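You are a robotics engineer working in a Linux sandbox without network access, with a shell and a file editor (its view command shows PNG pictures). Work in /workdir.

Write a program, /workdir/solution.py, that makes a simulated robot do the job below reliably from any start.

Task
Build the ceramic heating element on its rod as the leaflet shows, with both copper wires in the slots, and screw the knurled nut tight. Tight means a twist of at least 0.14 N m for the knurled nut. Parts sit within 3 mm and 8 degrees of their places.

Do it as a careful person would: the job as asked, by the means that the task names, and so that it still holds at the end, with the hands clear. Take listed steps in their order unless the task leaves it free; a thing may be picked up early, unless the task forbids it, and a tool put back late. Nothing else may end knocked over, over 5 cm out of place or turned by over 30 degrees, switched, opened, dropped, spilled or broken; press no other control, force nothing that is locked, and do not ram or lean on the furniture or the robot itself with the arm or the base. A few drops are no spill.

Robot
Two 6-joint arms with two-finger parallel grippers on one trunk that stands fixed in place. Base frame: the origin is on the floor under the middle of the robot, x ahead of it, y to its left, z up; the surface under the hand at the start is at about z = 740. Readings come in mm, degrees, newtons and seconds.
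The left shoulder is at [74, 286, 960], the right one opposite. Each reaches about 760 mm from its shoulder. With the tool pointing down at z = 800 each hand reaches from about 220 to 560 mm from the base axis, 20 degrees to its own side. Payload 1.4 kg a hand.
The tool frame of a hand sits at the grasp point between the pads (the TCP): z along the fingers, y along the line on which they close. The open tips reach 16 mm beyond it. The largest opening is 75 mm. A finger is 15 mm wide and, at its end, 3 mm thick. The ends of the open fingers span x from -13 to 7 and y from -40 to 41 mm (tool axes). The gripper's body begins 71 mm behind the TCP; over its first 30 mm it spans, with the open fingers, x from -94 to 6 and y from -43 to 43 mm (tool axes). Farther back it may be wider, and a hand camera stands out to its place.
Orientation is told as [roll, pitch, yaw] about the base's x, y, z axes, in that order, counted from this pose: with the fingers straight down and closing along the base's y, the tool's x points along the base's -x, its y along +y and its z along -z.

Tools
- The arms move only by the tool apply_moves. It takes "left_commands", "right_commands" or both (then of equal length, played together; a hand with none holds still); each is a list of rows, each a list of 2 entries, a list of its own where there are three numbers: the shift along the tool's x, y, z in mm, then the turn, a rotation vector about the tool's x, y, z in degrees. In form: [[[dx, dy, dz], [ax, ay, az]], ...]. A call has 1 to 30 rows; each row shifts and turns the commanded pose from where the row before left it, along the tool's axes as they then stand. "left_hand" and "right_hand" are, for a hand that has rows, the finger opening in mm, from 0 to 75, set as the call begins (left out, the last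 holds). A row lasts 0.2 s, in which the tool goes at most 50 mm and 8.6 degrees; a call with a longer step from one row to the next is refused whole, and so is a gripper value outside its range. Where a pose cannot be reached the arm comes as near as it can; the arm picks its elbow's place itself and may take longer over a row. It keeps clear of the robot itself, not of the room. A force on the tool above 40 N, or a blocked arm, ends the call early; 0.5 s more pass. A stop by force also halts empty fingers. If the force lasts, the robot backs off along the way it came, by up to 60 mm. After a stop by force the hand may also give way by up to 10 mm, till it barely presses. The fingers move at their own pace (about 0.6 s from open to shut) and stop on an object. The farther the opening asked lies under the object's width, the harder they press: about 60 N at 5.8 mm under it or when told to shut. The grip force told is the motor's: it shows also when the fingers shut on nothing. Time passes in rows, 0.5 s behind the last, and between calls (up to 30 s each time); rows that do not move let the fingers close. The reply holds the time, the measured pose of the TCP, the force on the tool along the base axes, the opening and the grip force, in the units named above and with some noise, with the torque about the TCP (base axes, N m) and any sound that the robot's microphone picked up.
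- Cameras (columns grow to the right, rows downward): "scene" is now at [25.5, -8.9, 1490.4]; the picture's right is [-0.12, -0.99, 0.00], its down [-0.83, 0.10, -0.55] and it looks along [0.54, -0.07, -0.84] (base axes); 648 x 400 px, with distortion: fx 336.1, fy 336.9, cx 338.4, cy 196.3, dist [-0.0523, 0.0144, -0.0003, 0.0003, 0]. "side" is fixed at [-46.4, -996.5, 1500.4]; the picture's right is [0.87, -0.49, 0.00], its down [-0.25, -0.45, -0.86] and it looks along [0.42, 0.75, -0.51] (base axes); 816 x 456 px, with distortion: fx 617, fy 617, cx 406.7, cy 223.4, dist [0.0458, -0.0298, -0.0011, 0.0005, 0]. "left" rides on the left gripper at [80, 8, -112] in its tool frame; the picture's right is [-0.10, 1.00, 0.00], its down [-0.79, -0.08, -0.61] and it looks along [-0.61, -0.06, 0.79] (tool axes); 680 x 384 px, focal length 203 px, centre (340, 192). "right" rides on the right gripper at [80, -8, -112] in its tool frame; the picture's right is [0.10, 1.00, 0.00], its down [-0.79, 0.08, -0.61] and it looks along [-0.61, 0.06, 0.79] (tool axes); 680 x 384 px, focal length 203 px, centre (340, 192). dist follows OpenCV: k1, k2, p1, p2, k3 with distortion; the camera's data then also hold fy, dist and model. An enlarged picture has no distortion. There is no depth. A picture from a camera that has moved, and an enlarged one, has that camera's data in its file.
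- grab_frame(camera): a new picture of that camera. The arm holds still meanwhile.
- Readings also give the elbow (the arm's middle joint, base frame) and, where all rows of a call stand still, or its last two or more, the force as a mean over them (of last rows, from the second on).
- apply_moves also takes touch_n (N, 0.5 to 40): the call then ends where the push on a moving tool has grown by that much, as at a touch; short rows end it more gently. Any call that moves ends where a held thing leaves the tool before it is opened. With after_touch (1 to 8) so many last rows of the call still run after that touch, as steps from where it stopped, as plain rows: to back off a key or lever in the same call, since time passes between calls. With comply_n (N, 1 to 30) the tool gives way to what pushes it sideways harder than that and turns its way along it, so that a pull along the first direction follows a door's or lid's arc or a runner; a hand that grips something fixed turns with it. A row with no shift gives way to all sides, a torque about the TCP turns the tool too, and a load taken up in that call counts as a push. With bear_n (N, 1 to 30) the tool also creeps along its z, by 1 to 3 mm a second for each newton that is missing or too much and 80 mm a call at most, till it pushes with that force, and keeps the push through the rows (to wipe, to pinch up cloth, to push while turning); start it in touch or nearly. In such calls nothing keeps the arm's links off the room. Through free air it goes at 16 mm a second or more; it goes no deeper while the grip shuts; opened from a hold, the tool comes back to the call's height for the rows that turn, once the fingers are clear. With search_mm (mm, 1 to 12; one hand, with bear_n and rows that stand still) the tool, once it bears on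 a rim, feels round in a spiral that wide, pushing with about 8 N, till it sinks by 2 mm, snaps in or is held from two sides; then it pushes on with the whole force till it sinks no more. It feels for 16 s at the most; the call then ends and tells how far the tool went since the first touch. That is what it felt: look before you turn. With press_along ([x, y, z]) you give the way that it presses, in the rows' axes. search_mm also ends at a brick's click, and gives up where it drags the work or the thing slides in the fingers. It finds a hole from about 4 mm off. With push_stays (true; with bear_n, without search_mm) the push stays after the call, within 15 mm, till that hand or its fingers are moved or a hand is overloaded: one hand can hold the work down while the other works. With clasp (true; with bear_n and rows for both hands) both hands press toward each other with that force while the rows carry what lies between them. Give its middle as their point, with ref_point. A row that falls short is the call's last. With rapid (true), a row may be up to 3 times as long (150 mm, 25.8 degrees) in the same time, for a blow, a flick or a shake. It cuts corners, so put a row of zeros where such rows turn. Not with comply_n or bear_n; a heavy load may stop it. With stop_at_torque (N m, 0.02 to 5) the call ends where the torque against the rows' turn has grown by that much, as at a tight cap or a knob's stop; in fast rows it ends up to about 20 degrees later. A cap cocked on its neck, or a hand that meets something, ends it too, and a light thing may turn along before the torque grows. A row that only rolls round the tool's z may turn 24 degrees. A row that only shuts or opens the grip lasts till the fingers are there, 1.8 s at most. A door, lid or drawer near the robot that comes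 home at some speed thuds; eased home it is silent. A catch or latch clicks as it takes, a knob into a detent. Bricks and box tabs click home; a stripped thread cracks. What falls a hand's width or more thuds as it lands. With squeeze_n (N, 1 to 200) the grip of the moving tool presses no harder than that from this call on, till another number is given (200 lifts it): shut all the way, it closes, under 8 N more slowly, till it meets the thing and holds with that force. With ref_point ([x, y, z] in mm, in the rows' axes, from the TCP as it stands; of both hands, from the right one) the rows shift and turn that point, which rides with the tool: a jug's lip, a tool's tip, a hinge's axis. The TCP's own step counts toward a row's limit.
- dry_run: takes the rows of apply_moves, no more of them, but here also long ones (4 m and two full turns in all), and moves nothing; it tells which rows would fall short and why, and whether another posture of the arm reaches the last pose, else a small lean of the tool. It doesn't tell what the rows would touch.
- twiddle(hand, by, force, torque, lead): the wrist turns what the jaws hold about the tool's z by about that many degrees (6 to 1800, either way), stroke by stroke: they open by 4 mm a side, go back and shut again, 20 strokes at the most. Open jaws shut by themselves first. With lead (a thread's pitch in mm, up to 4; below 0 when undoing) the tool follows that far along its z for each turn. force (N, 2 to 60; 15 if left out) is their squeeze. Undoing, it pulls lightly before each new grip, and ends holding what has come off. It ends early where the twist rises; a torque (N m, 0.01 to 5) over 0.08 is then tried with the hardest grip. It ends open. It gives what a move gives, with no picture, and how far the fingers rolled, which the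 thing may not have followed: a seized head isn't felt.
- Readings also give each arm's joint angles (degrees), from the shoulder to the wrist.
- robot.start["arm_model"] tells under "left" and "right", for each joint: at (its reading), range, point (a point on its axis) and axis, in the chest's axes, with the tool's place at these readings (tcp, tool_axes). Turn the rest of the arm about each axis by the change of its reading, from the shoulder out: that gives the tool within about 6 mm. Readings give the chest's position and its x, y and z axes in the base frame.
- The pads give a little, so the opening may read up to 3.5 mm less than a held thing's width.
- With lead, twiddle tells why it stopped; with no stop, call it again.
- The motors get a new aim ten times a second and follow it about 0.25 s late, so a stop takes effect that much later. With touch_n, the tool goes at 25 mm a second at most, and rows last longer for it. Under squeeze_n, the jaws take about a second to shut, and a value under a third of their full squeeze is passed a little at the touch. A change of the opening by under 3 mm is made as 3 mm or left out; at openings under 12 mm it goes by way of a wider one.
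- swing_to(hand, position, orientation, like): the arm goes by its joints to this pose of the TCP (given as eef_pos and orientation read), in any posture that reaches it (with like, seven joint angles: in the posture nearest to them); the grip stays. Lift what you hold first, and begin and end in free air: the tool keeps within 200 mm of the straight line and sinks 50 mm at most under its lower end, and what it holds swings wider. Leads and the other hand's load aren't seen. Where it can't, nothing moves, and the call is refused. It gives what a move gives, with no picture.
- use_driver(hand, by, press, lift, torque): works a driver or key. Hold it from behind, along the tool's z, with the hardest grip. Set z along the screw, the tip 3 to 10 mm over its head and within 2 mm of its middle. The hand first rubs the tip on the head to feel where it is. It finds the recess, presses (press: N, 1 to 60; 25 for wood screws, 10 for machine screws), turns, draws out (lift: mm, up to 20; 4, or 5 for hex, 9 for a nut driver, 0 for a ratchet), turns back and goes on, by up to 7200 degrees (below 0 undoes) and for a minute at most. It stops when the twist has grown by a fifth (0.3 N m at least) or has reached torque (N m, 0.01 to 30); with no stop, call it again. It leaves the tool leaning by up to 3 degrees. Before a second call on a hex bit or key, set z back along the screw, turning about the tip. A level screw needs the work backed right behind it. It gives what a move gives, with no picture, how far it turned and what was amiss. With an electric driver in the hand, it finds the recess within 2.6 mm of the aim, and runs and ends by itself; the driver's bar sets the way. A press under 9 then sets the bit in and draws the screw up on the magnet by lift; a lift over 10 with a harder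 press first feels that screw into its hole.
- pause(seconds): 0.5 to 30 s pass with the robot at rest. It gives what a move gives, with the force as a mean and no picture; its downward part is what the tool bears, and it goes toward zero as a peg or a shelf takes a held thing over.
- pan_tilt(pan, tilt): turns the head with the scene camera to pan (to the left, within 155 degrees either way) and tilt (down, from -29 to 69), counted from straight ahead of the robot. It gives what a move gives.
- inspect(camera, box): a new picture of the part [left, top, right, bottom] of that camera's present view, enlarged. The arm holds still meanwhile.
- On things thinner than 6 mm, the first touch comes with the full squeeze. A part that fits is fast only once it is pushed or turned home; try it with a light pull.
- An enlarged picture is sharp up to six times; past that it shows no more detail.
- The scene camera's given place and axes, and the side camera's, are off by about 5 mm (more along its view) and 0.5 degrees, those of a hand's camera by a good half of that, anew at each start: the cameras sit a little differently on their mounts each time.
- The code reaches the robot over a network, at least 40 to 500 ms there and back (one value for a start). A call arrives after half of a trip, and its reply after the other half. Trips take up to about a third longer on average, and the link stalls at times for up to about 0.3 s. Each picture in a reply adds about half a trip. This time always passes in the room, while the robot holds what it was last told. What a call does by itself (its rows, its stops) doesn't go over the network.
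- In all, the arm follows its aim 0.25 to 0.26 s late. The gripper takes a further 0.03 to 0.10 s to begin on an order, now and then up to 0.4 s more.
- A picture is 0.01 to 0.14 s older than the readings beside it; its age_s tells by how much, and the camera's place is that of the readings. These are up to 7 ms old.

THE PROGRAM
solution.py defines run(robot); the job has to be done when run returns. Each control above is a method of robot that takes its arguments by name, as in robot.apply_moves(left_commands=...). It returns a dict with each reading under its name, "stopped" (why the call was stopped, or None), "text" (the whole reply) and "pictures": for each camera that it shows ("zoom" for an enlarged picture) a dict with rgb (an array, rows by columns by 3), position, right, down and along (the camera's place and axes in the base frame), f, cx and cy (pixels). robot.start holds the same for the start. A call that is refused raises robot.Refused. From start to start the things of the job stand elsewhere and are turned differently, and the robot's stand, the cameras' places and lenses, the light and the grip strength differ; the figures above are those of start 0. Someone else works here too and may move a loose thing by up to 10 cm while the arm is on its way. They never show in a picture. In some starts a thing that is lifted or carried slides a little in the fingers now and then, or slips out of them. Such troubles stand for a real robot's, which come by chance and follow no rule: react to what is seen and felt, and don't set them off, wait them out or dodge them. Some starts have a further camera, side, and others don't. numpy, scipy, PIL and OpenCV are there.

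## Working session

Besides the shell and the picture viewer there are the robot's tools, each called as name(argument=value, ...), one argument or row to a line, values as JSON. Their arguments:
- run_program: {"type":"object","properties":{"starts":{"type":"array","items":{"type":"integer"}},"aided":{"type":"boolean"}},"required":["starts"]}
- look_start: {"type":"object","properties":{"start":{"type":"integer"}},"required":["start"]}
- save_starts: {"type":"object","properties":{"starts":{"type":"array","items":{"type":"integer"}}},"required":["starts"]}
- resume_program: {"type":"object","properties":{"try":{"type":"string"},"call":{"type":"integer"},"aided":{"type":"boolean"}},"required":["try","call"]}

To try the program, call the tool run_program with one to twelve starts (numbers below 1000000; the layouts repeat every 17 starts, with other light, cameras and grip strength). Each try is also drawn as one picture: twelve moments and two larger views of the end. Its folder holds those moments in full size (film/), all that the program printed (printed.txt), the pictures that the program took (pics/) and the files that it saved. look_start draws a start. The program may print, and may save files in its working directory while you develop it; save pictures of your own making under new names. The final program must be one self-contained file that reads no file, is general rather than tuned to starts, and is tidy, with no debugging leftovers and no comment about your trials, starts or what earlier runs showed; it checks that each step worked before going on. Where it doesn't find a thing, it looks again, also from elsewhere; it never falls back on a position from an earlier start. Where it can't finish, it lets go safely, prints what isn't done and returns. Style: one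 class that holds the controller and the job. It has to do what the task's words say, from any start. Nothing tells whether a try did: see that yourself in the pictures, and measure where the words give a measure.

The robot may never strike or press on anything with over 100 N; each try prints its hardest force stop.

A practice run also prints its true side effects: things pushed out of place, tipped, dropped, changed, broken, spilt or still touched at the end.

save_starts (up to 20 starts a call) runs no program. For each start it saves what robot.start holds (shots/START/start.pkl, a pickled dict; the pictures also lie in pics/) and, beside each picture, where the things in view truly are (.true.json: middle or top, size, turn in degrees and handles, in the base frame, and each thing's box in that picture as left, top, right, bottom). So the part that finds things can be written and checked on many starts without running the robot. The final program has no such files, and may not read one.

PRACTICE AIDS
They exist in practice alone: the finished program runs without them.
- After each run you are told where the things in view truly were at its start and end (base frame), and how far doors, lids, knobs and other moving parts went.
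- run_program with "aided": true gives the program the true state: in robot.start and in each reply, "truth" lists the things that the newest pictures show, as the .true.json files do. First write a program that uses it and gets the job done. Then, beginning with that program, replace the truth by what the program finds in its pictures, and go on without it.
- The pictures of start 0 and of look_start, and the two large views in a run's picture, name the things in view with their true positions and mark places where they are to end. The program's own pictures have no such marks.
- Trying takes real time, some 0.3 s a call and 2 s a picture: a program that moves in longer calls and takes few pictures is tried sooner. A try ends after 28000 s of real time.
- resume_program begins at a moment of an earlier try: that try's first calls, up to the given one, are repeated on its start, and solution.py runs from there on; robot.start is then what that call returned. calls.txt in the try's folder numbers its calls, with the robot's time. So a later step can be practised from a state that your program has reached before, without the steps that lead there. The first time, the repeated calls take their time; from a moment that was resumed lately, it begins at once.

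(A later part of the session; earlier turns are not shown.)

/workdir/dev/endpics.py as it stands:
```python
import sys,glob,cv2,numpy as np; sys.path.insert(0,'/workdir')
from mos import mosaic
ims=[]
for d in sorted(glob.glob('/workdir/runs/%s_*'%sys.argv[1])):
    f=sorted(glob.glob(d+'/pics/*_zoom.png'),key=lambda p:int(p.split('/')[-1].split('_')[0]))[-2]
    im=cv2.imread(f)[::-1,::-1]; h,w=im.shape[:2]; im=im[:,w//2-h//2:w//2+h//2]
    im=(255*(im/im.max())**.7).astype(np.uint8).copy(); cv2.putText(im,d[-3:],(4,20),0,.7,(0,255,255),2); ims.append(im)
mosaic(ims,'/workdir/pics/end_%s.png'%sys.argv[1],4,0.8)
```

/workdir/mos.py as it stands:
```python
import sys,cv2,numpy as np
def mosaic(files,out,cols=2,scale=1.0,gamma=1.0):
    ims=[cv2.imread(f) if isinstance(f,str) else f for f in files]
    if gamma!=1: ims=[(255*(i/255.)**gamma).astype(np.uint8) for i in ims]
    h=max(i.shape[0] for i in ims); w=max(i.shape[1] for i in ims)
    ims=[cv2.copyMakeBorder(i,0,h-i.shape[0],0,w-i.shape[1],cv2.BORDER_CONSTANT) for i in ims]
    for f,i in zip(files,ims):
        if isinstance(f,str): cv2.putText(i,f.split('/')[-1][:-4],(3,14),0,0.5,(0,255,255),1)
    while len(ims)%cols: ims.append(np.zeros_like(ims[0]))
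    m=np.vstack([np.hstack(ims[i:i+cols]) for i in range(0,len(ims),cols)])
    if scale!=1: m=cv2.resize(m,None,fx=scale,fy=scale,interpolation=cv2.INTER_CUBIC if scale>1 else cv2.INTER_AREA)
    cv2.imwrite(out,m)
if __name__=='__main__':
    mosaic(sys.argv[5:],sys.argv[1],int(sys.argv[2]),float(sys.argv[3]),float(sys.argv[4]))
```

run_program(
  starts=[312,313,314,315,316,317,318,319,320,321,322,323],
)

```text
start 312: the program ran to its end; ended at 915 s after 531 calls; force stops 0; side effects: none; picture: runs/041_start312/film.png
truly, at the start (base frame, mm): cold spacer middle [409.0, 85.0, 763.0], turned 91.0 degrees; wound bobbin middle [391.0, 189.0, 766.0], turned -62.0 degrees; wound bobbin middle [511.0, 291.0, 754.0], turned 76.0 degrees; wound bobbin middle [597.0, 18.0, 766.0], turned 17.0 degrees; end disc middle [550.0, -210.0, 767.0], turned -90.0 degrees; thick washer middle [460.0, -110.0, 763.0], turned -90.0 degrees; knurled nut middle [420.0, -261.0, 759.0], turned 51.0 degrees; blue t-shirt middle [472.0, -448.0, 784.0], its own corners (two of the hem, then the upper outer ends) [[378.0, -456.0, 743.0], [482.0, -429.0, 742.0], [391.0, -576.0, 752.0], [403.0, -388.0, 741.0]], the middle of its top edge [582.0, -479.0, 744.0], 12% lying open; element head middle [520.0, 0.0, 833.0], turned -90.0 degrees; element kit board middle [520.0, 0.0, 754.0], turned -90.0 degrees; folded blue t-shirt middle [381.0, -802.0, 769.0], turned -89.0 degrees; folded blue t-shirt middle [387.0, -798.0, 749.0], turned -91.0 degrees
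truly, at the end (base frame, mm): cold spacer middle [520.0, 0.0, 789.0], turned 90.0 degrees; wound bobbin middle [520.0, -1.0, 814.0], turned -91.0 degrees; wound bobbin middle [520.0, 0.0, 870.0], turned 92.0 degrees; wound bobbin middle [520.0, 0.0, 842.0], turned 89.0 degrees; end disc middle [520.0, 0.0, 890.0], turned -51.0 degrees; thick washer middle [520.0, 0.0, 898.0], turned -115.0 degrees; knurled nut middle [520.0, 0.0, 908.0], turned 114.0 degrees; blue t-shirt middle [472.0, -448.0, 784.0], its own corners (two of the hem, then the upper outer ends) [[378.0, -456.0, 743.0], [482.0, -429.0, 742.0], [391.0, -576.0, 752.0], [403.0, -388.0, 741.0]], the middle of its top edge [582.0, -479.0, 744.0], 12% lying open
The nut is seated and withstands a twist of 0.43 N m.
The element is built and its nut is tight.

start 313: the program ran to its end; ended at 796 s after 492 calls; force stops 0; side effects: none; picture: runs/041_start313/film.png
truly, at the start (base frame, mm): cold spacer middle [630.0, 21.0, 763.0], turned -130.0 degrees; wound bobbin middle [638.0, -77.0, 766.0], turned 67.0 degrees; wound bobbin middle [430.0, 197.0, 766.0], turned -140.0 degrees; wound bobbin middle [539.0, 85.0, 766.0], turned -39.0 degrees; end disc middle [550.0, -210.0, 767.0], turned -90.0 degrees; thick washer middle [460.0, -110.0, 763.0], turned -90.0 degrees; knurled nut middle [402.0, -158.0, 759.0], turned 49.0 degrees; blue t-shirt middle [472.0, -448.0, 784.0], its own corners (two of the hem, then the upper outer ends) [[378.0, -456.0, 743.0], [482.0, -429.0, 742.0], [391.0, -576.0, 752.0], [403.0, -388.0, 741.0]], the middle of its top edge [582.0, -479.0, 744.0], 12% lying open; folded blue t-shirt middle [381.0, -802.0, 769.0], turned -89.0 degrees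; folded blue t-shirt middle [387.0, -798.0, 749.0], turned -91.0 degrees
truly, at the end (base frame, mm): cold spacer middle [520.0, 0.0, 789.0], turned -88.0 degrees; wound bobbin middle [520.0, -1.0, 814.0], turned 88.0 degrees; wound bobbin middle [520.0, 0.0, 842.0], turned -91.0 degrees; wound bobbin middle [519.0, 0.0, 870.0], turned -91.0 degrees; end disc middle [519.0, 0.0, 890.0], turned -96.0 degrees; thick washer middle [519.0, 0.0, 898.0], turned -15.0 degrees; knurled nut middle [520.0, 0.0, 908.0], turned 61.0 degrees; blue t-shirt middle [472.0, -448.0, 784.0], its own corners (two of the hem, then the upper outer ends) [[378.0, -456.0, 743.0], [482.0, -429.0, 742.0], [391.0, -576.0, 752.0], [403.0, -388.0, 741.0]], the middle of its top edge [582.0, -479.0, 744.0], 12% lying open
The nut is seated and withstands a twist of 0.43 N m.
The element is built and its nut is tight.

start 314: the program ran to its end; ended at 1018 s after 581 calls; force stops 0; side effects: none; picture: runs/041_start314/film.png
truly, at the start (base frame, mm): cold spacer middle [631.0, 189.0, 763.0], turned 15.0 degrees; wound bobbin middle [552.0, 241.0, 766.0], turned 51.0 degrees; wound bobbin middle [540.0, 125.0, 766.0], turned 151.0 degrees; wound bobbin middle [447.0, 208.0, 766.0], turned -11.0 degrees; end disc middle [550.0, -210.0, 767.0], turned -90.0 degrees; thick washer middle [460.0, -110.0, 763.0], turned -90.0 degrees; knurled nut middle [400.0, 37.0, 759.0], turned -75.0 degrees; blue t-shirt middle [472.0, -448.0, 784.0], its own corners (two of the hem, then the upper outer ends) [[378.0, -456.0, 743.0], [482.0, -429.0, 742.0], [391.0, -576.0, 752.0], [403.0, -388.0, 741.0]], the middle of its top edge [582.0, -479.0, 744.0], 12% lying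 open; folded blue t-shirt middle [381.0, -802.0, 769.0], turned -89.0 degrees; folded blue t-shirt middle [387.0, -798.0, 749.0], turned -91.0 degrees
truly, at the end (base frame, mm): cold spacer middle [520.0, -1.0, 789.0], turned 88.0 degrees; wound bobbin middle [519.0, -1.0, 842.0], turned 90.0 degrees; wound bobbin middle [520.0, -1.0, 870.0], turned 90.0 degrees; wound bobbin middle [520.0, 0.0, 814.0], turned -91.0 degrees; end disc middle [520.0, -1.0, 890.0], turned 7.0 degrees; thick washer middle [520.0, -1.0, 898.0], turned 37.0 degrees; knurled nut middle [520.0, 0.0, 908.0], turned -43.0 degrees; blue t-shirt middle [472.0, -448.0, 784.0], its own corners (two of the hem, then the upper outer ends) [[378.0, -456.0, 743.0], [482.0, -429.0, 742.0], [391.0, -576.0, 752.0], [403.0, -388.0, 741.0]], the middle of its top edge [582.0, -479.0, 744.0], 12% lying open
Setback: stopped in row 3 (right hand): the held thing left the tool; the commanded pose is now the measured one
The nut is seated and withstands a twist of 0.30 N m.
The element is built and its nut is tight.

start 315: the program ran to its end; ended at 1148 s after 633 calls; force stops 0; side effects: none; picture: runs/041_start315/film.png
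truly, at the start (base frame, mm): cold spacer middle [415.0, 204.0, 763.0], turned 168.0 degrees; wound bobbin middle [639.0, 39.0, 766.0], turned 137.0 degrees; wound bobbin middle [401.0, 139.0, 766.0], turned 95.0 degrees; wound bobbin middle [622.0, -62.0, 766.0], turned 75.0 degrees; end disc middle [550.0, -160.0, 767.0], turned -90.0 degrees; thick washer middle [460.0, -60.0, 763.0], turned -90.0 degrees; knurled nut middle [466.0, -231.0, 749.0], turned -84.0 degrees; blue t-shirt middle [472.0, -398.0, 784.0], its own corners (two of the hem, then the upper outer ends) [[378.0, -406.0, 743.0], [482.0, -379.0, 742.0], [391.0, -526.0, 752.0], [403.0, -338.0, 741.0]], the middle of its top edge [582.0, -429.0, 744.0], 12% lying open; element head middle [520.0, 50.0, 833.0], turned -90.0 degrees; element kit board middle [520.0, 50.0, 754.0], turned -90.0 degrees; folded blue t-shirt middle [381.0, -752.0, 769.0], turned -89.0 degrees; folded blue t-shirt middle [387.0, -748.0, 749.0], turned -91.0 degrees
truly, at the end (base frame, mm): cold spacer middle [521.0, 49.0, 789.0], turned -91.0 degrees; wound bobbin middle [519.0, 49.0, 870.0], turned 87.0 degrees; wound bobbin middle [520.0, 49.0, 814.0], turned 88.0 degrees; wound bobbin middle [520.0, 49.0, 842.0], turned 88.0 degrees; end disc middle [520.0, 50.0, 890.0], turned -31.0 degrees; thick washer middle [519.0, 50.0, 898.0], turned 2.0 degrees; knurled nut middle [520.0, 50.0, 908.0], turned 60.0 degrees; blue t-shirt middle [472.0, -398.0, 784.0], its own corners (two of the hem, then the upper outer ends) [[378.0, -406.0, 743.0], [482.0, -379.0, 742.0], [391.0, -526.0, 752.0], [403.0, -338.0, 741.0]], the middle of its top edge [582.0, -429.0, 744.0], 12% lying open
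Setback: stopped in row 5 (left hand): the held thing left the tool; the commanded pose is now the measured one
Setback: stopped in row 5 (right hand): the held thing left the tool; the commanded pose is now the measured one
Setback: stopped in row 5 (right hand): the held thing left the tool; the commanded pose is now the measured one
The nut is seated and withstands a twist of 0.43 N m.
The element is built and its nut is tight.

start 316: the program ran to its end; ended at 1149 s after 587 calls; force stops 0; side effects: none; picture: runs/041_start316/film.png
truly, at the start (base frame, mm): cold spacer middle [493.0, 83.0, 763.0], turned -6.0 degrees; wound bobbin middle [515.0, 283.0, 761.0], turned 55.0 degrees; wound bobbin middle [485.0, 183.0, 766.0], turned 21.0 degrees; wound bobbin middle [619.0, 214.0, 766.0], turned -43.0 degrees; end disc middle [550.0, -210.0, 767.0], turned -90.0 degrees; thick washer middle [460.0, -110.0, 763.0], turned -90.0 degrees; knurled nut middle [436.0, 20.0, 759.0], turned 94.0 degrees; element head middle [520.0, 0.0, 833.0], turned -90.0 degrees; element kit board middle [520.0, 0.0, 754.0], turned -90.0 degrees; blue t-shirt middle [472.0, -448.0, 784.0], its own corners (two of the hem, then the upper outer ends) [[378.0, -456.0, 743.0], [482.0, -429.0, 742.0], [391.0, -576.0, 752.0], [403.0, -388.0, 741.0]], the middle of its top edge [582.0, -479.0, 744.0], 12% lying open
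truly, at the end (base frame, mm): cold spacer middle [520.0, -1.0, 789.0], turned 90.0 degrees; wound bobbin middle [519.0, 0.0, 870.0], turned 91.0 degrees; wound bobbin middle [520.0, 0.0, 814.0], turned 91.0 degrees; wound bobbin middle [519.0, 0.0, 842.0], turned -90.0 degrees; end disc middle [520.0, 0.0, 890.0], turned 10.0 degrees; thick washer middle [520.0, 0.0, 898.0], turned -79.0 degrees; knurled nut middle [520.0, 0.0, 908.0], turned 63.0 degrees; blue t-shirt middle [472.0, -448.0, 784.0], its own corners (two of the hem, then the upper outer ends) [[378.0, -456.0, 743.0], [482.0, -429.0, 742.0], [391.0, -576.0, 752.0], [403.0, -388.0, 741.0]], the middle of its top edge [582.0, -479.0, 744.0], 12% lying open
The nut is seated and withstands a twist of 0.42 N m.
The element is built and its nut is tight.

start 317: the program ran to its end; ended at 870 s after 502 calls; force stops 0; side effects: none; picture: runs/041_start317/film.png
truly, at the start (base frame, mm): cold spacer middle [567.0, -207.0, 763.0], turned -16.0 degrees; wound bobbin middle [453.0, 157.0, 766.0], turned 130.0 degrees; wound bobbin middle [376.0, 120.0, 761.0], turned -122.0 degrees; wound bobbin middle [634.0, 117.0, 766.0], turned 152.0 degrees; end disc middle [550.0, -260.0, 767.0], turned -90.0 degrees; thick washer middle [460.0, -160.0, 763.0], turned -90.0 degrees; knurled nut middle [391.0, -80.0, 759.0], turned -35.0 degrees; element head middle [520.0, -50.0, 833.0], turned -90.0 degrees; blue t-shirt middle [472.0, -498.0, 784.0], its own corners (two of the hem, then the upper outer ends) [[378.0, -506.0, 743.0], [482.0, -479.0, 742.0], [391.0, -626.0, 752.0], [403.0, -438.0, 741.0]], the middle of its top edge [582.0, -529.0, 744.0], 12% lying open; element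 kit board middle [520.0, -50.0, 754.0], turned -90.0 degrees
truly, at the end (base frame, mm): cold spacer middle [520.0, -50.0, 789.0], turned -97.0 degrees; wound bobbin middle [520.0, -51.0, 814.0], turned 87.0 degrees; wound bobbin middle [520.0, -51.0, 870.0], turned 88.0 degrees; wound bobbin middle [520.0, -50.0, 842.0], turned 88.0 degrees; end disc middle [520.0, -51.0, 890.0], turned -99.0 degrees; thick washer middle [520.0, -51.0, 898.0], turned -152.0 degrees; knurled nut middle [520.0, -50.0, 908.0], turned 56.0 degrees; blue t-shirt middle [472.0, -498.0, 784.0], its own corners (two of the hem, then the upper outer ends) [[378.0, -506.0, 743.0], [482.0, -479.0, 742.0], [391.0, -626.0, 752.0], [403.0, -438.0, 741.0]], the middle of its top edge [582.0, -529.0, 744.0], 12% lying open
The nut is seated and withstands a twist of 0.40 N m.
The element is built and its nut is tight.

start 318: the program ran to its end; ended at 788 s after 514 calls; force stops 0; side effects: none; picture: runs/041_start318/film.png
truly, at the start (base frame, mm): cold spacer middle [612.0, -145.0, 763.0], turned -179.0 degrees; wound bobbin middle [523.0, 342.0, 766.0], turned -173.0 degrees; wound bobbin middle [414.0, 196.0, 766.0], turned 95.0 degrees; wound bobbin middle [510.0, 410.0, 754.0], turned 21.0 degrees; end disc middle [550.0, -110.0, 767.0], turned -90.0 degrees; thick washer middle [460.0, -10.0, 763.0], turned -90.0 degrees; knurled nut middle [445.0, -136.0, 759.0], turned -7.0 degrees; blue t-shirt middle [472.0, -348.0, 784.0], its own corners (two of the hem, then the upper outer ends) [[378.0, -356.0, 743.0], [482.0, -329.0, 742.0], [391.0, -476.0, 752.0], [403.0, -288.0, 741.0]], the middle of its top edge [582.0, -379.0, 744.0], 12% lying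 open; element head middle [520.0, 100.0, 833.0], turned -90.0 degrees; element kit board middle [520.0, 100.0, 754.0], turned -90.0 degrees
truly, at the end (base frame, mm): cold spacer middle [520.0, 100.0, 789.0], turned -91.0 degrees; wound bobbin middle [520.0, 99.0, 842.0], turned 89.0 degrees; wound bobbin middle [520.0, 100.0, 814.0], turned 89.0 degrees; wound bobbin middle [520.0, 100.0, 870.0], turned -91.0 degrees; end disc middle [520.0, 100.0, 890.0], turned -88.0 degrees; thick washer middle [519.0, 99.0, 898.0], turned -130.0 degrees; knurled nut middle [520.0, 99.0, 908.0], turned 68.0 degrees; blue t-shirt middle [472.0, -348.0, 784.0], its own corners (two of the hem, then the upper outer ends) [[378.0, -356.0, 743.0], [482.0, -329.0, 742.0], [391.0, -476.0, 752.0], [403.0, -288.0, 741.0]], the middle of its top edge [582.0, -379.0, 744.0], 12% lying open; folded blue t-shirt middle [381.0, -702.0, 769.0], turned -89.0 degrees; folded blue t-shirt middle [387.0, -698.0, 749.0], turned -91.0 degrees
The nut is seated and withstands a twist of 0.41 N m.
The element is built and its nut is tight.

start 319: the program ran to its end; ended at 1075 s after 589 calls; force stops 0; side effects: none; picture: runs/041_start319/film.png
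truly, at the start (base frame, mm): cold spacer middle [539.0, 53.0, 763.0], turned 151.0 degrees; wound bobbin middle [508.0, 248.0, 754.0], turned -55.0 degrees; wound bobbin middle [415.0, 189.0, 766.0], turned -143.0 degrees; wound bobbin middle [639.0, -60.0, 766.0], turned 45.0 degrees; end disc middle [550.0, -260.0, 767.0], turned -90.0 degrees; thick washer middle [460.0, -160.0, 763.0], turned -90.0 degrees; knurled nut middle [505.0, -177.0, 759.0], turned 180.0 degrees; blue t-shirt middle [472.0, -498.0, 784.0], its own corners (two of the hem, then the upper outer ends) [[378.0, -506.0, 743.0], [482.0, -479.0, 742.0], [391.0, -626.0, 752.0], [403.0, -438.0, 741.0]], the middle of its top edge [582.0, -529.0, 744.0], 12% lying open
truly, at the end (base frame, mm): cold spacer middle [519.0, -50.0, 789.0], turned 88.0 degrees; wound bobbin middle [519.0, -50.0, 842.0], turned -93.0 degrees; wound bobbin middle [520.0, -50.0, 814.0], turned 87.0 degrees; wound bobbin middle [520.0, -50.0, 870.0], turned -94.0 degrees; end disc middle [520.0, -50.0, 890.0], turned -97.0 degrees; thick washer middle [520.0, -50.0, 898.0], turned -62.0 degrees; knurled nut middle [520.0, -50.0, 908.0], turned 145.0 degrees; blue t-shirt middle [472.0, -498.0, 784.0], its own corners (two of the hem, then the upper outer ends) [[378.0, -506.0, 743.0], [482.0, -479.0, 742.0], [391.0, -626.0, 752.0], [403.0, -438.0, 741.0]], the middle of its top edge [582.0, -529.0, 744.0], 12% lying open
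Setback: stopped in row 5 (right hand): the held thing left the tool; the commanded pose is now the measured one
The nut is seated and withstands a twist of 0.47 N m.
The element is built and its nut is tight.

start 320: the program ran to its end; ended at 1002 s after 601 calls; force stops 0; side effects: none; picture: runs/041_start320/film.png
truly, at the start (base frame, mm): cold spacer middle [582.0, 95.0, 763.0], turned 87.0 degrees; wound bobbin middle [632.0, 46.0, 766.0], turned 94.0 degrees; wound bobbin middle [465.0, 260.0, 766.0], turned -172.0 degrees; wound bobbin middle [560.0, 293.0, 754.0], turned 68.0 degrees; end disc middle [550.0, -210.0, 767.0], turned -90.0 degrees; thick washer middle [460.0, -110.0, 763.0], turned -90.0 degrees; knurled nut middle [361.0, -113.0, 747.0], turned -15.0 degrees; element head middle [520.0, 0.0, 833.0], turned -90.0 degrees; element kit board middle [520.0, 0.0, 754.0], turned -90.0 degrees; blue t-shirt middle [472.0, -448.0, 784.0], its own corners (two of the hem, then the upper outer ends) [[378.0, -456.0, 743.0], [482.0, -429.0, 742.0], [391.0, -576.0, 752.0], [403.0, -388.0, 741.0]], the middle of its top edge [582.0, -479.0, 744.0], 12% lying open
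truly, at the end (base frame, mm): cold spacer middle [520.0, 0.0, 789.0], turned 84.0 degrees; wound bobbin middle [520.0, -1.0, 814.0], turned 90.0 degrees; wound bobbin middle [519.0, 0.0, 842.0], turned 89.0 degrees; wound bobbin middle [520.0, 0.0, 870.0], turned 90.0 degrees; end disc middle [519.0, 0.0, 890.0], turned -96.0 degrees; thick washer middle [519.0, 0.0, 898.0], turned -85.0 degrees; knurled nut middle [520.0, 0.0, 908.0], turned 20.0 degrees; blue t-shirt middle [472.0, -448.0, 784.0], its own corners (two of the hem, then the upper outer ends) [[378.0, -456.0, 743.0], [482.0, -429.0, 742.0], [391.0, -576.0, 752.0], [403.0, -388.0, 741.0]], the middle of its top edge [582.0, -479.0, 744.0], 12% lying open
Setback: stopped in row 5 (left hand): the held thing left the tool; the commanded pose is now the measured one
The nut is seated and withstands a twist of 0.38 N m.
The element is built and its nut is tight.

start 321: the program ran to its end; ended at 869 s after 524 calls; force stops 0; side effects: none; picture: runs/041_start321/film.png
truly, at the start (base frame, mm): cold spacer middle [635.0, 111.0, 763.0], turned 38.0 degrees; wound bobbin middle [627.0, -75.0, 766.0], turned 78.0 degrees; wound bobbin middle [474.0, 232.0, 766.0], turned -26.0 degrees; wound bobbin middle [477.0, 336.0, 760.0], turned -81.0 degrees; end disc middle [550.0, -160.0, 767.0], turned -90.0 degrees; thick washer middle [460.0, -60.0, 763.0], turned -90.0 degrees; knurled nut middle [425.0, -3.0, 759.0], turned -110.0 degrees; blue t-shirt middle [472.0, -398.0, 784.0], its own corners (two of the hem, then the upper outer ends) [[378.0, -406.0, 743.0], [482.0, -379.0, 742.0], [391.0, -526.0, 752.0], [403.0, -338.0, 741.0]], the middle of its top edge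 [582.0, -429.0, 744.0], 12% lying open; folded blue t-shirt middle [381.0, -752.0, 769.0], turned -89.0 degrees; folded blue t-shirt middle [387.0, -748.0, 749.0], turned -91.0 degrees
truly, at the end (base frame, mm): cold spacer middle [521.0, 50.0, 789.0], turned 89.0 degrees; wound bobbin middle [520.0, 49.0, 814.0], turned 90.0 degrees; wound bobbin middle [519.0, 49.0, 842.0], turned -90.0 degrees; wound bobbin middle [520.0, 50.0, 870.0], turned -88.0 degrees; end disc middle [520.0, 49.0, 890.0], turned -84.0 degrees; thick washer middle [520.0, 49.0, 898.0], turned -44.0 degrees; knurled nut middle [520.0, 49.0, 908.0], turned -97.0 degrees; blue t-shirt middle [472.0, -398.0, 784.0], its own corners (two of the hem, then the upper outer ends) [[378.0, -406.0, 743.0], [482.0, -379.0, 742.0], [391.0, -526.0, 752.0], [403.0, -338.0, 741.0]], the middle of its top edge [582.0, -429.0, 744.0], 12% lying open
The nut is seated and withstands a twist of 0.40 N m.
The element is built and its nut is tight.

start 322: the program ran to its end; ended at 1059 s after 684 calls; force stops 0; side effects: none; picture: runs/041_start322/film.png
truly, at the start (base frame, mm): cold spacer middle [659.0, 27.0, 759.0], turned -62.0 degrees; wound bobbin middle [554.0, 206.0, 766.0], turned -111.0 degrees; wound bobbin middle [399.0, 154.0, 766.0], turned 72.0 degrees; wound bobbin middle [468.0, 249.0, 754.0], turned -129.0 degrees; end disc middle [550.0, -260.0, 767.0], turned -90.0 degrees; thick washer middle [460.0, -160.0, 763.0], turned -90.0 degrees; knurled nut middle [496.0, -330.0, 752.0], turned -4.0 degrees; blue t-shirt middle [472.0, -498.0, 784.0], its own corners (two of the hem, then the upper outer ends) [[378.0, -506.0, 743.0], [482.0, -479.0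, 742.0], [391.0, -626.0, 752.0], [403.0, -438.0, 741.0]], the middle of its top edge [582.0, -529.0, 744.0], 12% lying open; folded blue t-shirt middle [381.0, -852.0, 769.0], turned -89.0 degrees; folded blue t-shirt middle [387.0, -848.0, 749.0], turned -91.0 degrees
truly, at the end (base frame, mm): cold spacer middle [519.0, -50.0, 789.0], turned -91.0 degrees; wound bobbin middle [520.0, -50.0, 842.0], turned -90.0 degrees; wound bobbin middle [520.0, -51.0, 814.0], turned 90.0 degrees; wound bobbin middle [520.0, -51.0, 870.0], turned -89.0 degrees; end disc middle [520.0, -51.0, 890.0], turned -94.0 degrees; thick washer middle [520.0, -51.0, 898.0], turned -49.0 degrees; knurled nut middle [520.0, -50.0, 908.0], turned 94.0 degrees; blue t-shirt middle [472.0, -497.0, 783.0], its own corners (two of the hem, then the upper outer ends) [[378.0, -506.0, 743.0], [482.0, -479.0, 742.0], [391.0, -626.0, 752.0], [403.0, -438.0, 741.0]], the middle of its top edge [582.0, -529.0, 744.0], 12% lying open
Setback: the hands find no hold on the cold spacer
Setback: the hands find no hold on the cold spacer
The nut is seated and withstands a twist of 0.35 N m.
The element is built and its nut is tight.

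start 323: the program ran to its end; ended at 1013 s after 690 calls; force stops 1, the hardest at 40 N; side effects: none; picture: runs/041_start323/film.png
truly, at the start (base frame, mm): cold spacer middle [382.0, 55.0, 760.0], turned 141.0 degrees; wound bobbin middle [493.0, 160.0, 766.0], turned -31.0 degrees; wound bobbin middle [571.0, -28.0, 766.0], turned 73.0 degrees; wound bobbin middle [686.0, -137.0, 757.0], turned -87.0 degrees; end disc middle [550.0, -310.0, 767.0], turned -90.0 degrees; thick washer middle [460.0, -210.0, 763.0], turned -90.0 degrees; knurled nut middle [396.0, -57.0, 759.0], turned -78.0 degrees; element head middle [520.0, -100.0, 833.0], turned -90.0 degrees; element kit board middle [520.0, -100.0, 754.0], turned -90.0 degrees; blue t-shirt middle [472.0, -548.0, 784.0], its own corners (two of the hem, then the upper outer ends) [[378.0, -556.0, 743.0], [482.0, -529.0, 742.0], [391.0, -676.0, 752.0], [403.0, -488.0, 741.0]], the middle of its top edge [582.0, -579.0, 744.0], 12% lying open
truly, at the end (base frame, mm): cold spacer middle [520.0, -100.0, 789.0], turned 88.0 degrees; wound bobbin middle [520.0, -100.0, 814.0], turned -92.0 degrees; wound bobbin middle [520.0, -100.0, 842.0], turned 87.0 degrees; wound bobbin middle [520.0, -100.0, 870.0], turned 88.0 degrees; end disc middle [520.0, -100.0, 890.0], turned -49.0 degrees; thick washer middle [520.0, -100.0, 898.0], turned -87.0 degrees; knurled nut middle [520.0, -100.0, 908.0], turned 7.0 degrees; blue t-shirt middle [472.0, -548.0, 784.0], its own corners (two of the hem, then the upper outer ends) [[378.0, -556.0, 743.0], [482.0, -529.0, 742.0], [391.0, -676.0, 752.0], [403.0, -488.0, 741.0]], the middle of its top edge [582.0, -579.0, 744.0], 12%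 lying open
Setback: stopped in row 7 (right hand): the held thing left the tool; the commanded pose is now the measured one
Setback: stopped in row 5 (right hand): the held thing left the tool; the commanded pose is now the measured one
Setback: stopped in row 5 (right hand): the force on the tool passed its limit at 40 N (the readings are from after the stop); the commanded pose is now the measured one
The nut is seated and withstands a twist of 0.33 N m.
The element is built and its nut is tight.
```

```bash
cd /workdir && cmp solution.py bak/final_b.py && echo same && python3 dev/endpics.py 041; ls; ls tries 2>/dev/null | tail -20
```

```text
same
bak
blob.py
data
dev
ev.sh
final.py
mk.sh
mos.py
out.txt
pics
runs
seg.py
shots
solution.py
start0
```

View /workdir/pics/end_041.png

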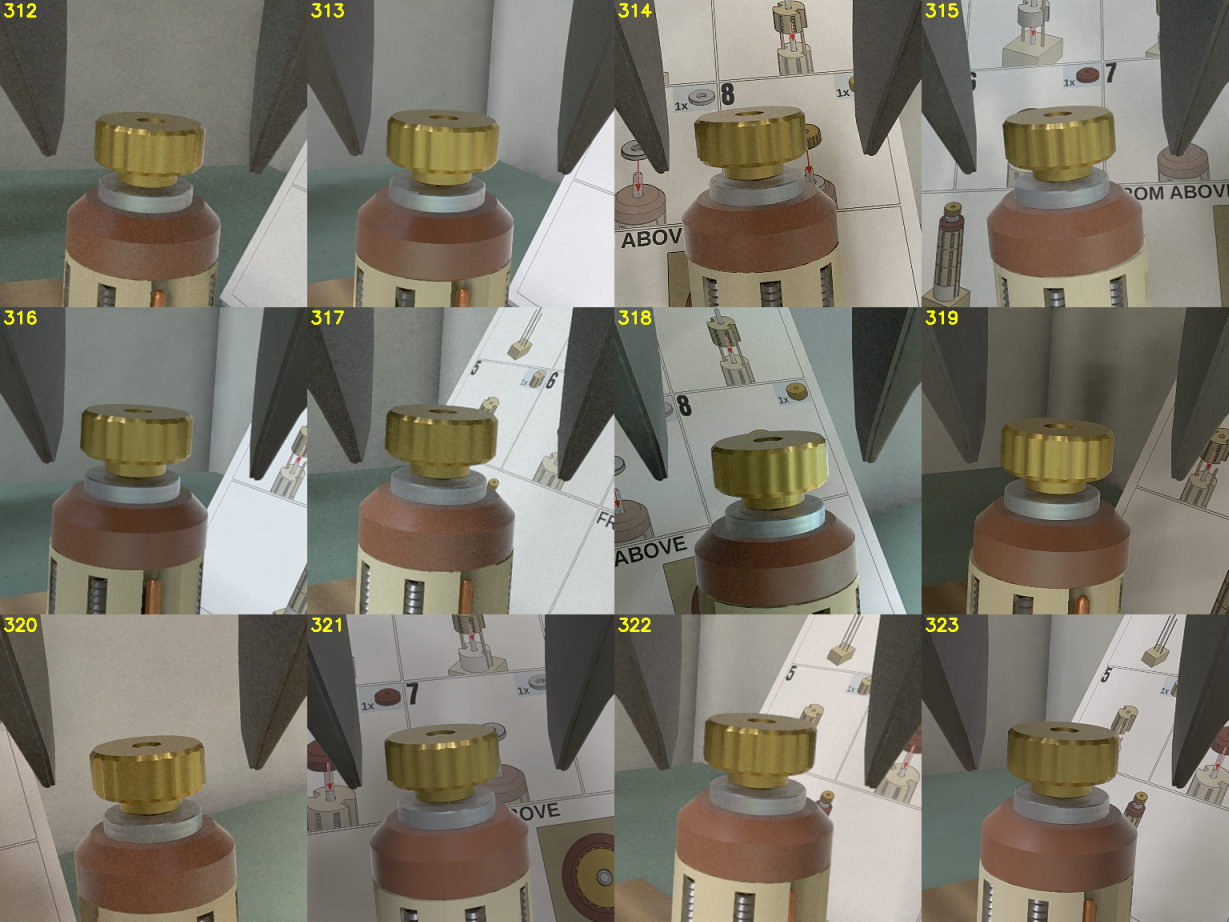

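```bash
cd /workdir && ls runs | tail -15 && cat runs/041_start323/printed.txt && cat dev/endpics.py
```

```text
038_start303
039_start303
040_start303
041_start312
041_start313
041_start314
041_start315
041_start316
041_start317
041_start318
041_start319
041_start320
041_start321
041_start322
041_start323
Setback: stopped in row 7 (right hand): the held thing left the tool; the commanded pose is now the measured one
Setback: stopped in row 5 (right hand): the held thing left the tool; the commanded pose is now the measured one
Setback: stopped in row 5 (right hand): the force on the tool passed its limit at 40 N (the readings are from after the stop); the commanded pose is now the measured one
The nut is seated and withstands a twist of 0.33 N m.
The element is built and its nut is tight.
import sys,glob,cv2,numpy as np; sys.path.insert(0,'/workdir')
from mos import mosaic
ims=[]
for d in sorted(glob.glob('/workdir/runs/%s_*'%sys.argv[1])):
    f=sorted(glob.glob(d+'/pics/*_zoom.png'),key=lambda p:int(p.split('/')[-1].split('_')[0]))[-2]
    im=cv2.imread(f)[::-1,::-1]; h,w=im.shape[:2]; im=im[:,w//2-h//2:w//2+h//2]
    im=(255*(im/im.max())**.7).astype(np.uint8).copy(); cv2.putText(im,d[-3:],(4,20),0,.7,(0,255,255),2); ims.append(im)
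mosaic(ims,'/workdir/pics/end_%s.png'%sys.argv[1],4,0.8)
```

```bash
cd /workdir && grep -n "pause" runs/041_start323/calls.txt; wc -l runs/041_start323/calls.txt; ls runs/041_start323; head -5 runs/041_start323/calls.txt | cut -c1-300
```

```text
255:255 388.4 s pause
354:354 531.4 s pause
378:378 552.8 s pause
690 runs/041_start323/calls.txt
calls.txt
film
film.png
pics
printed.txt
solution.py
1 2.4 s apply_moves
2 4.0 s apply_moves
3 5.1 s pan_tilt
4 5.1 s grab_frame
5 5.3 s inspect
```

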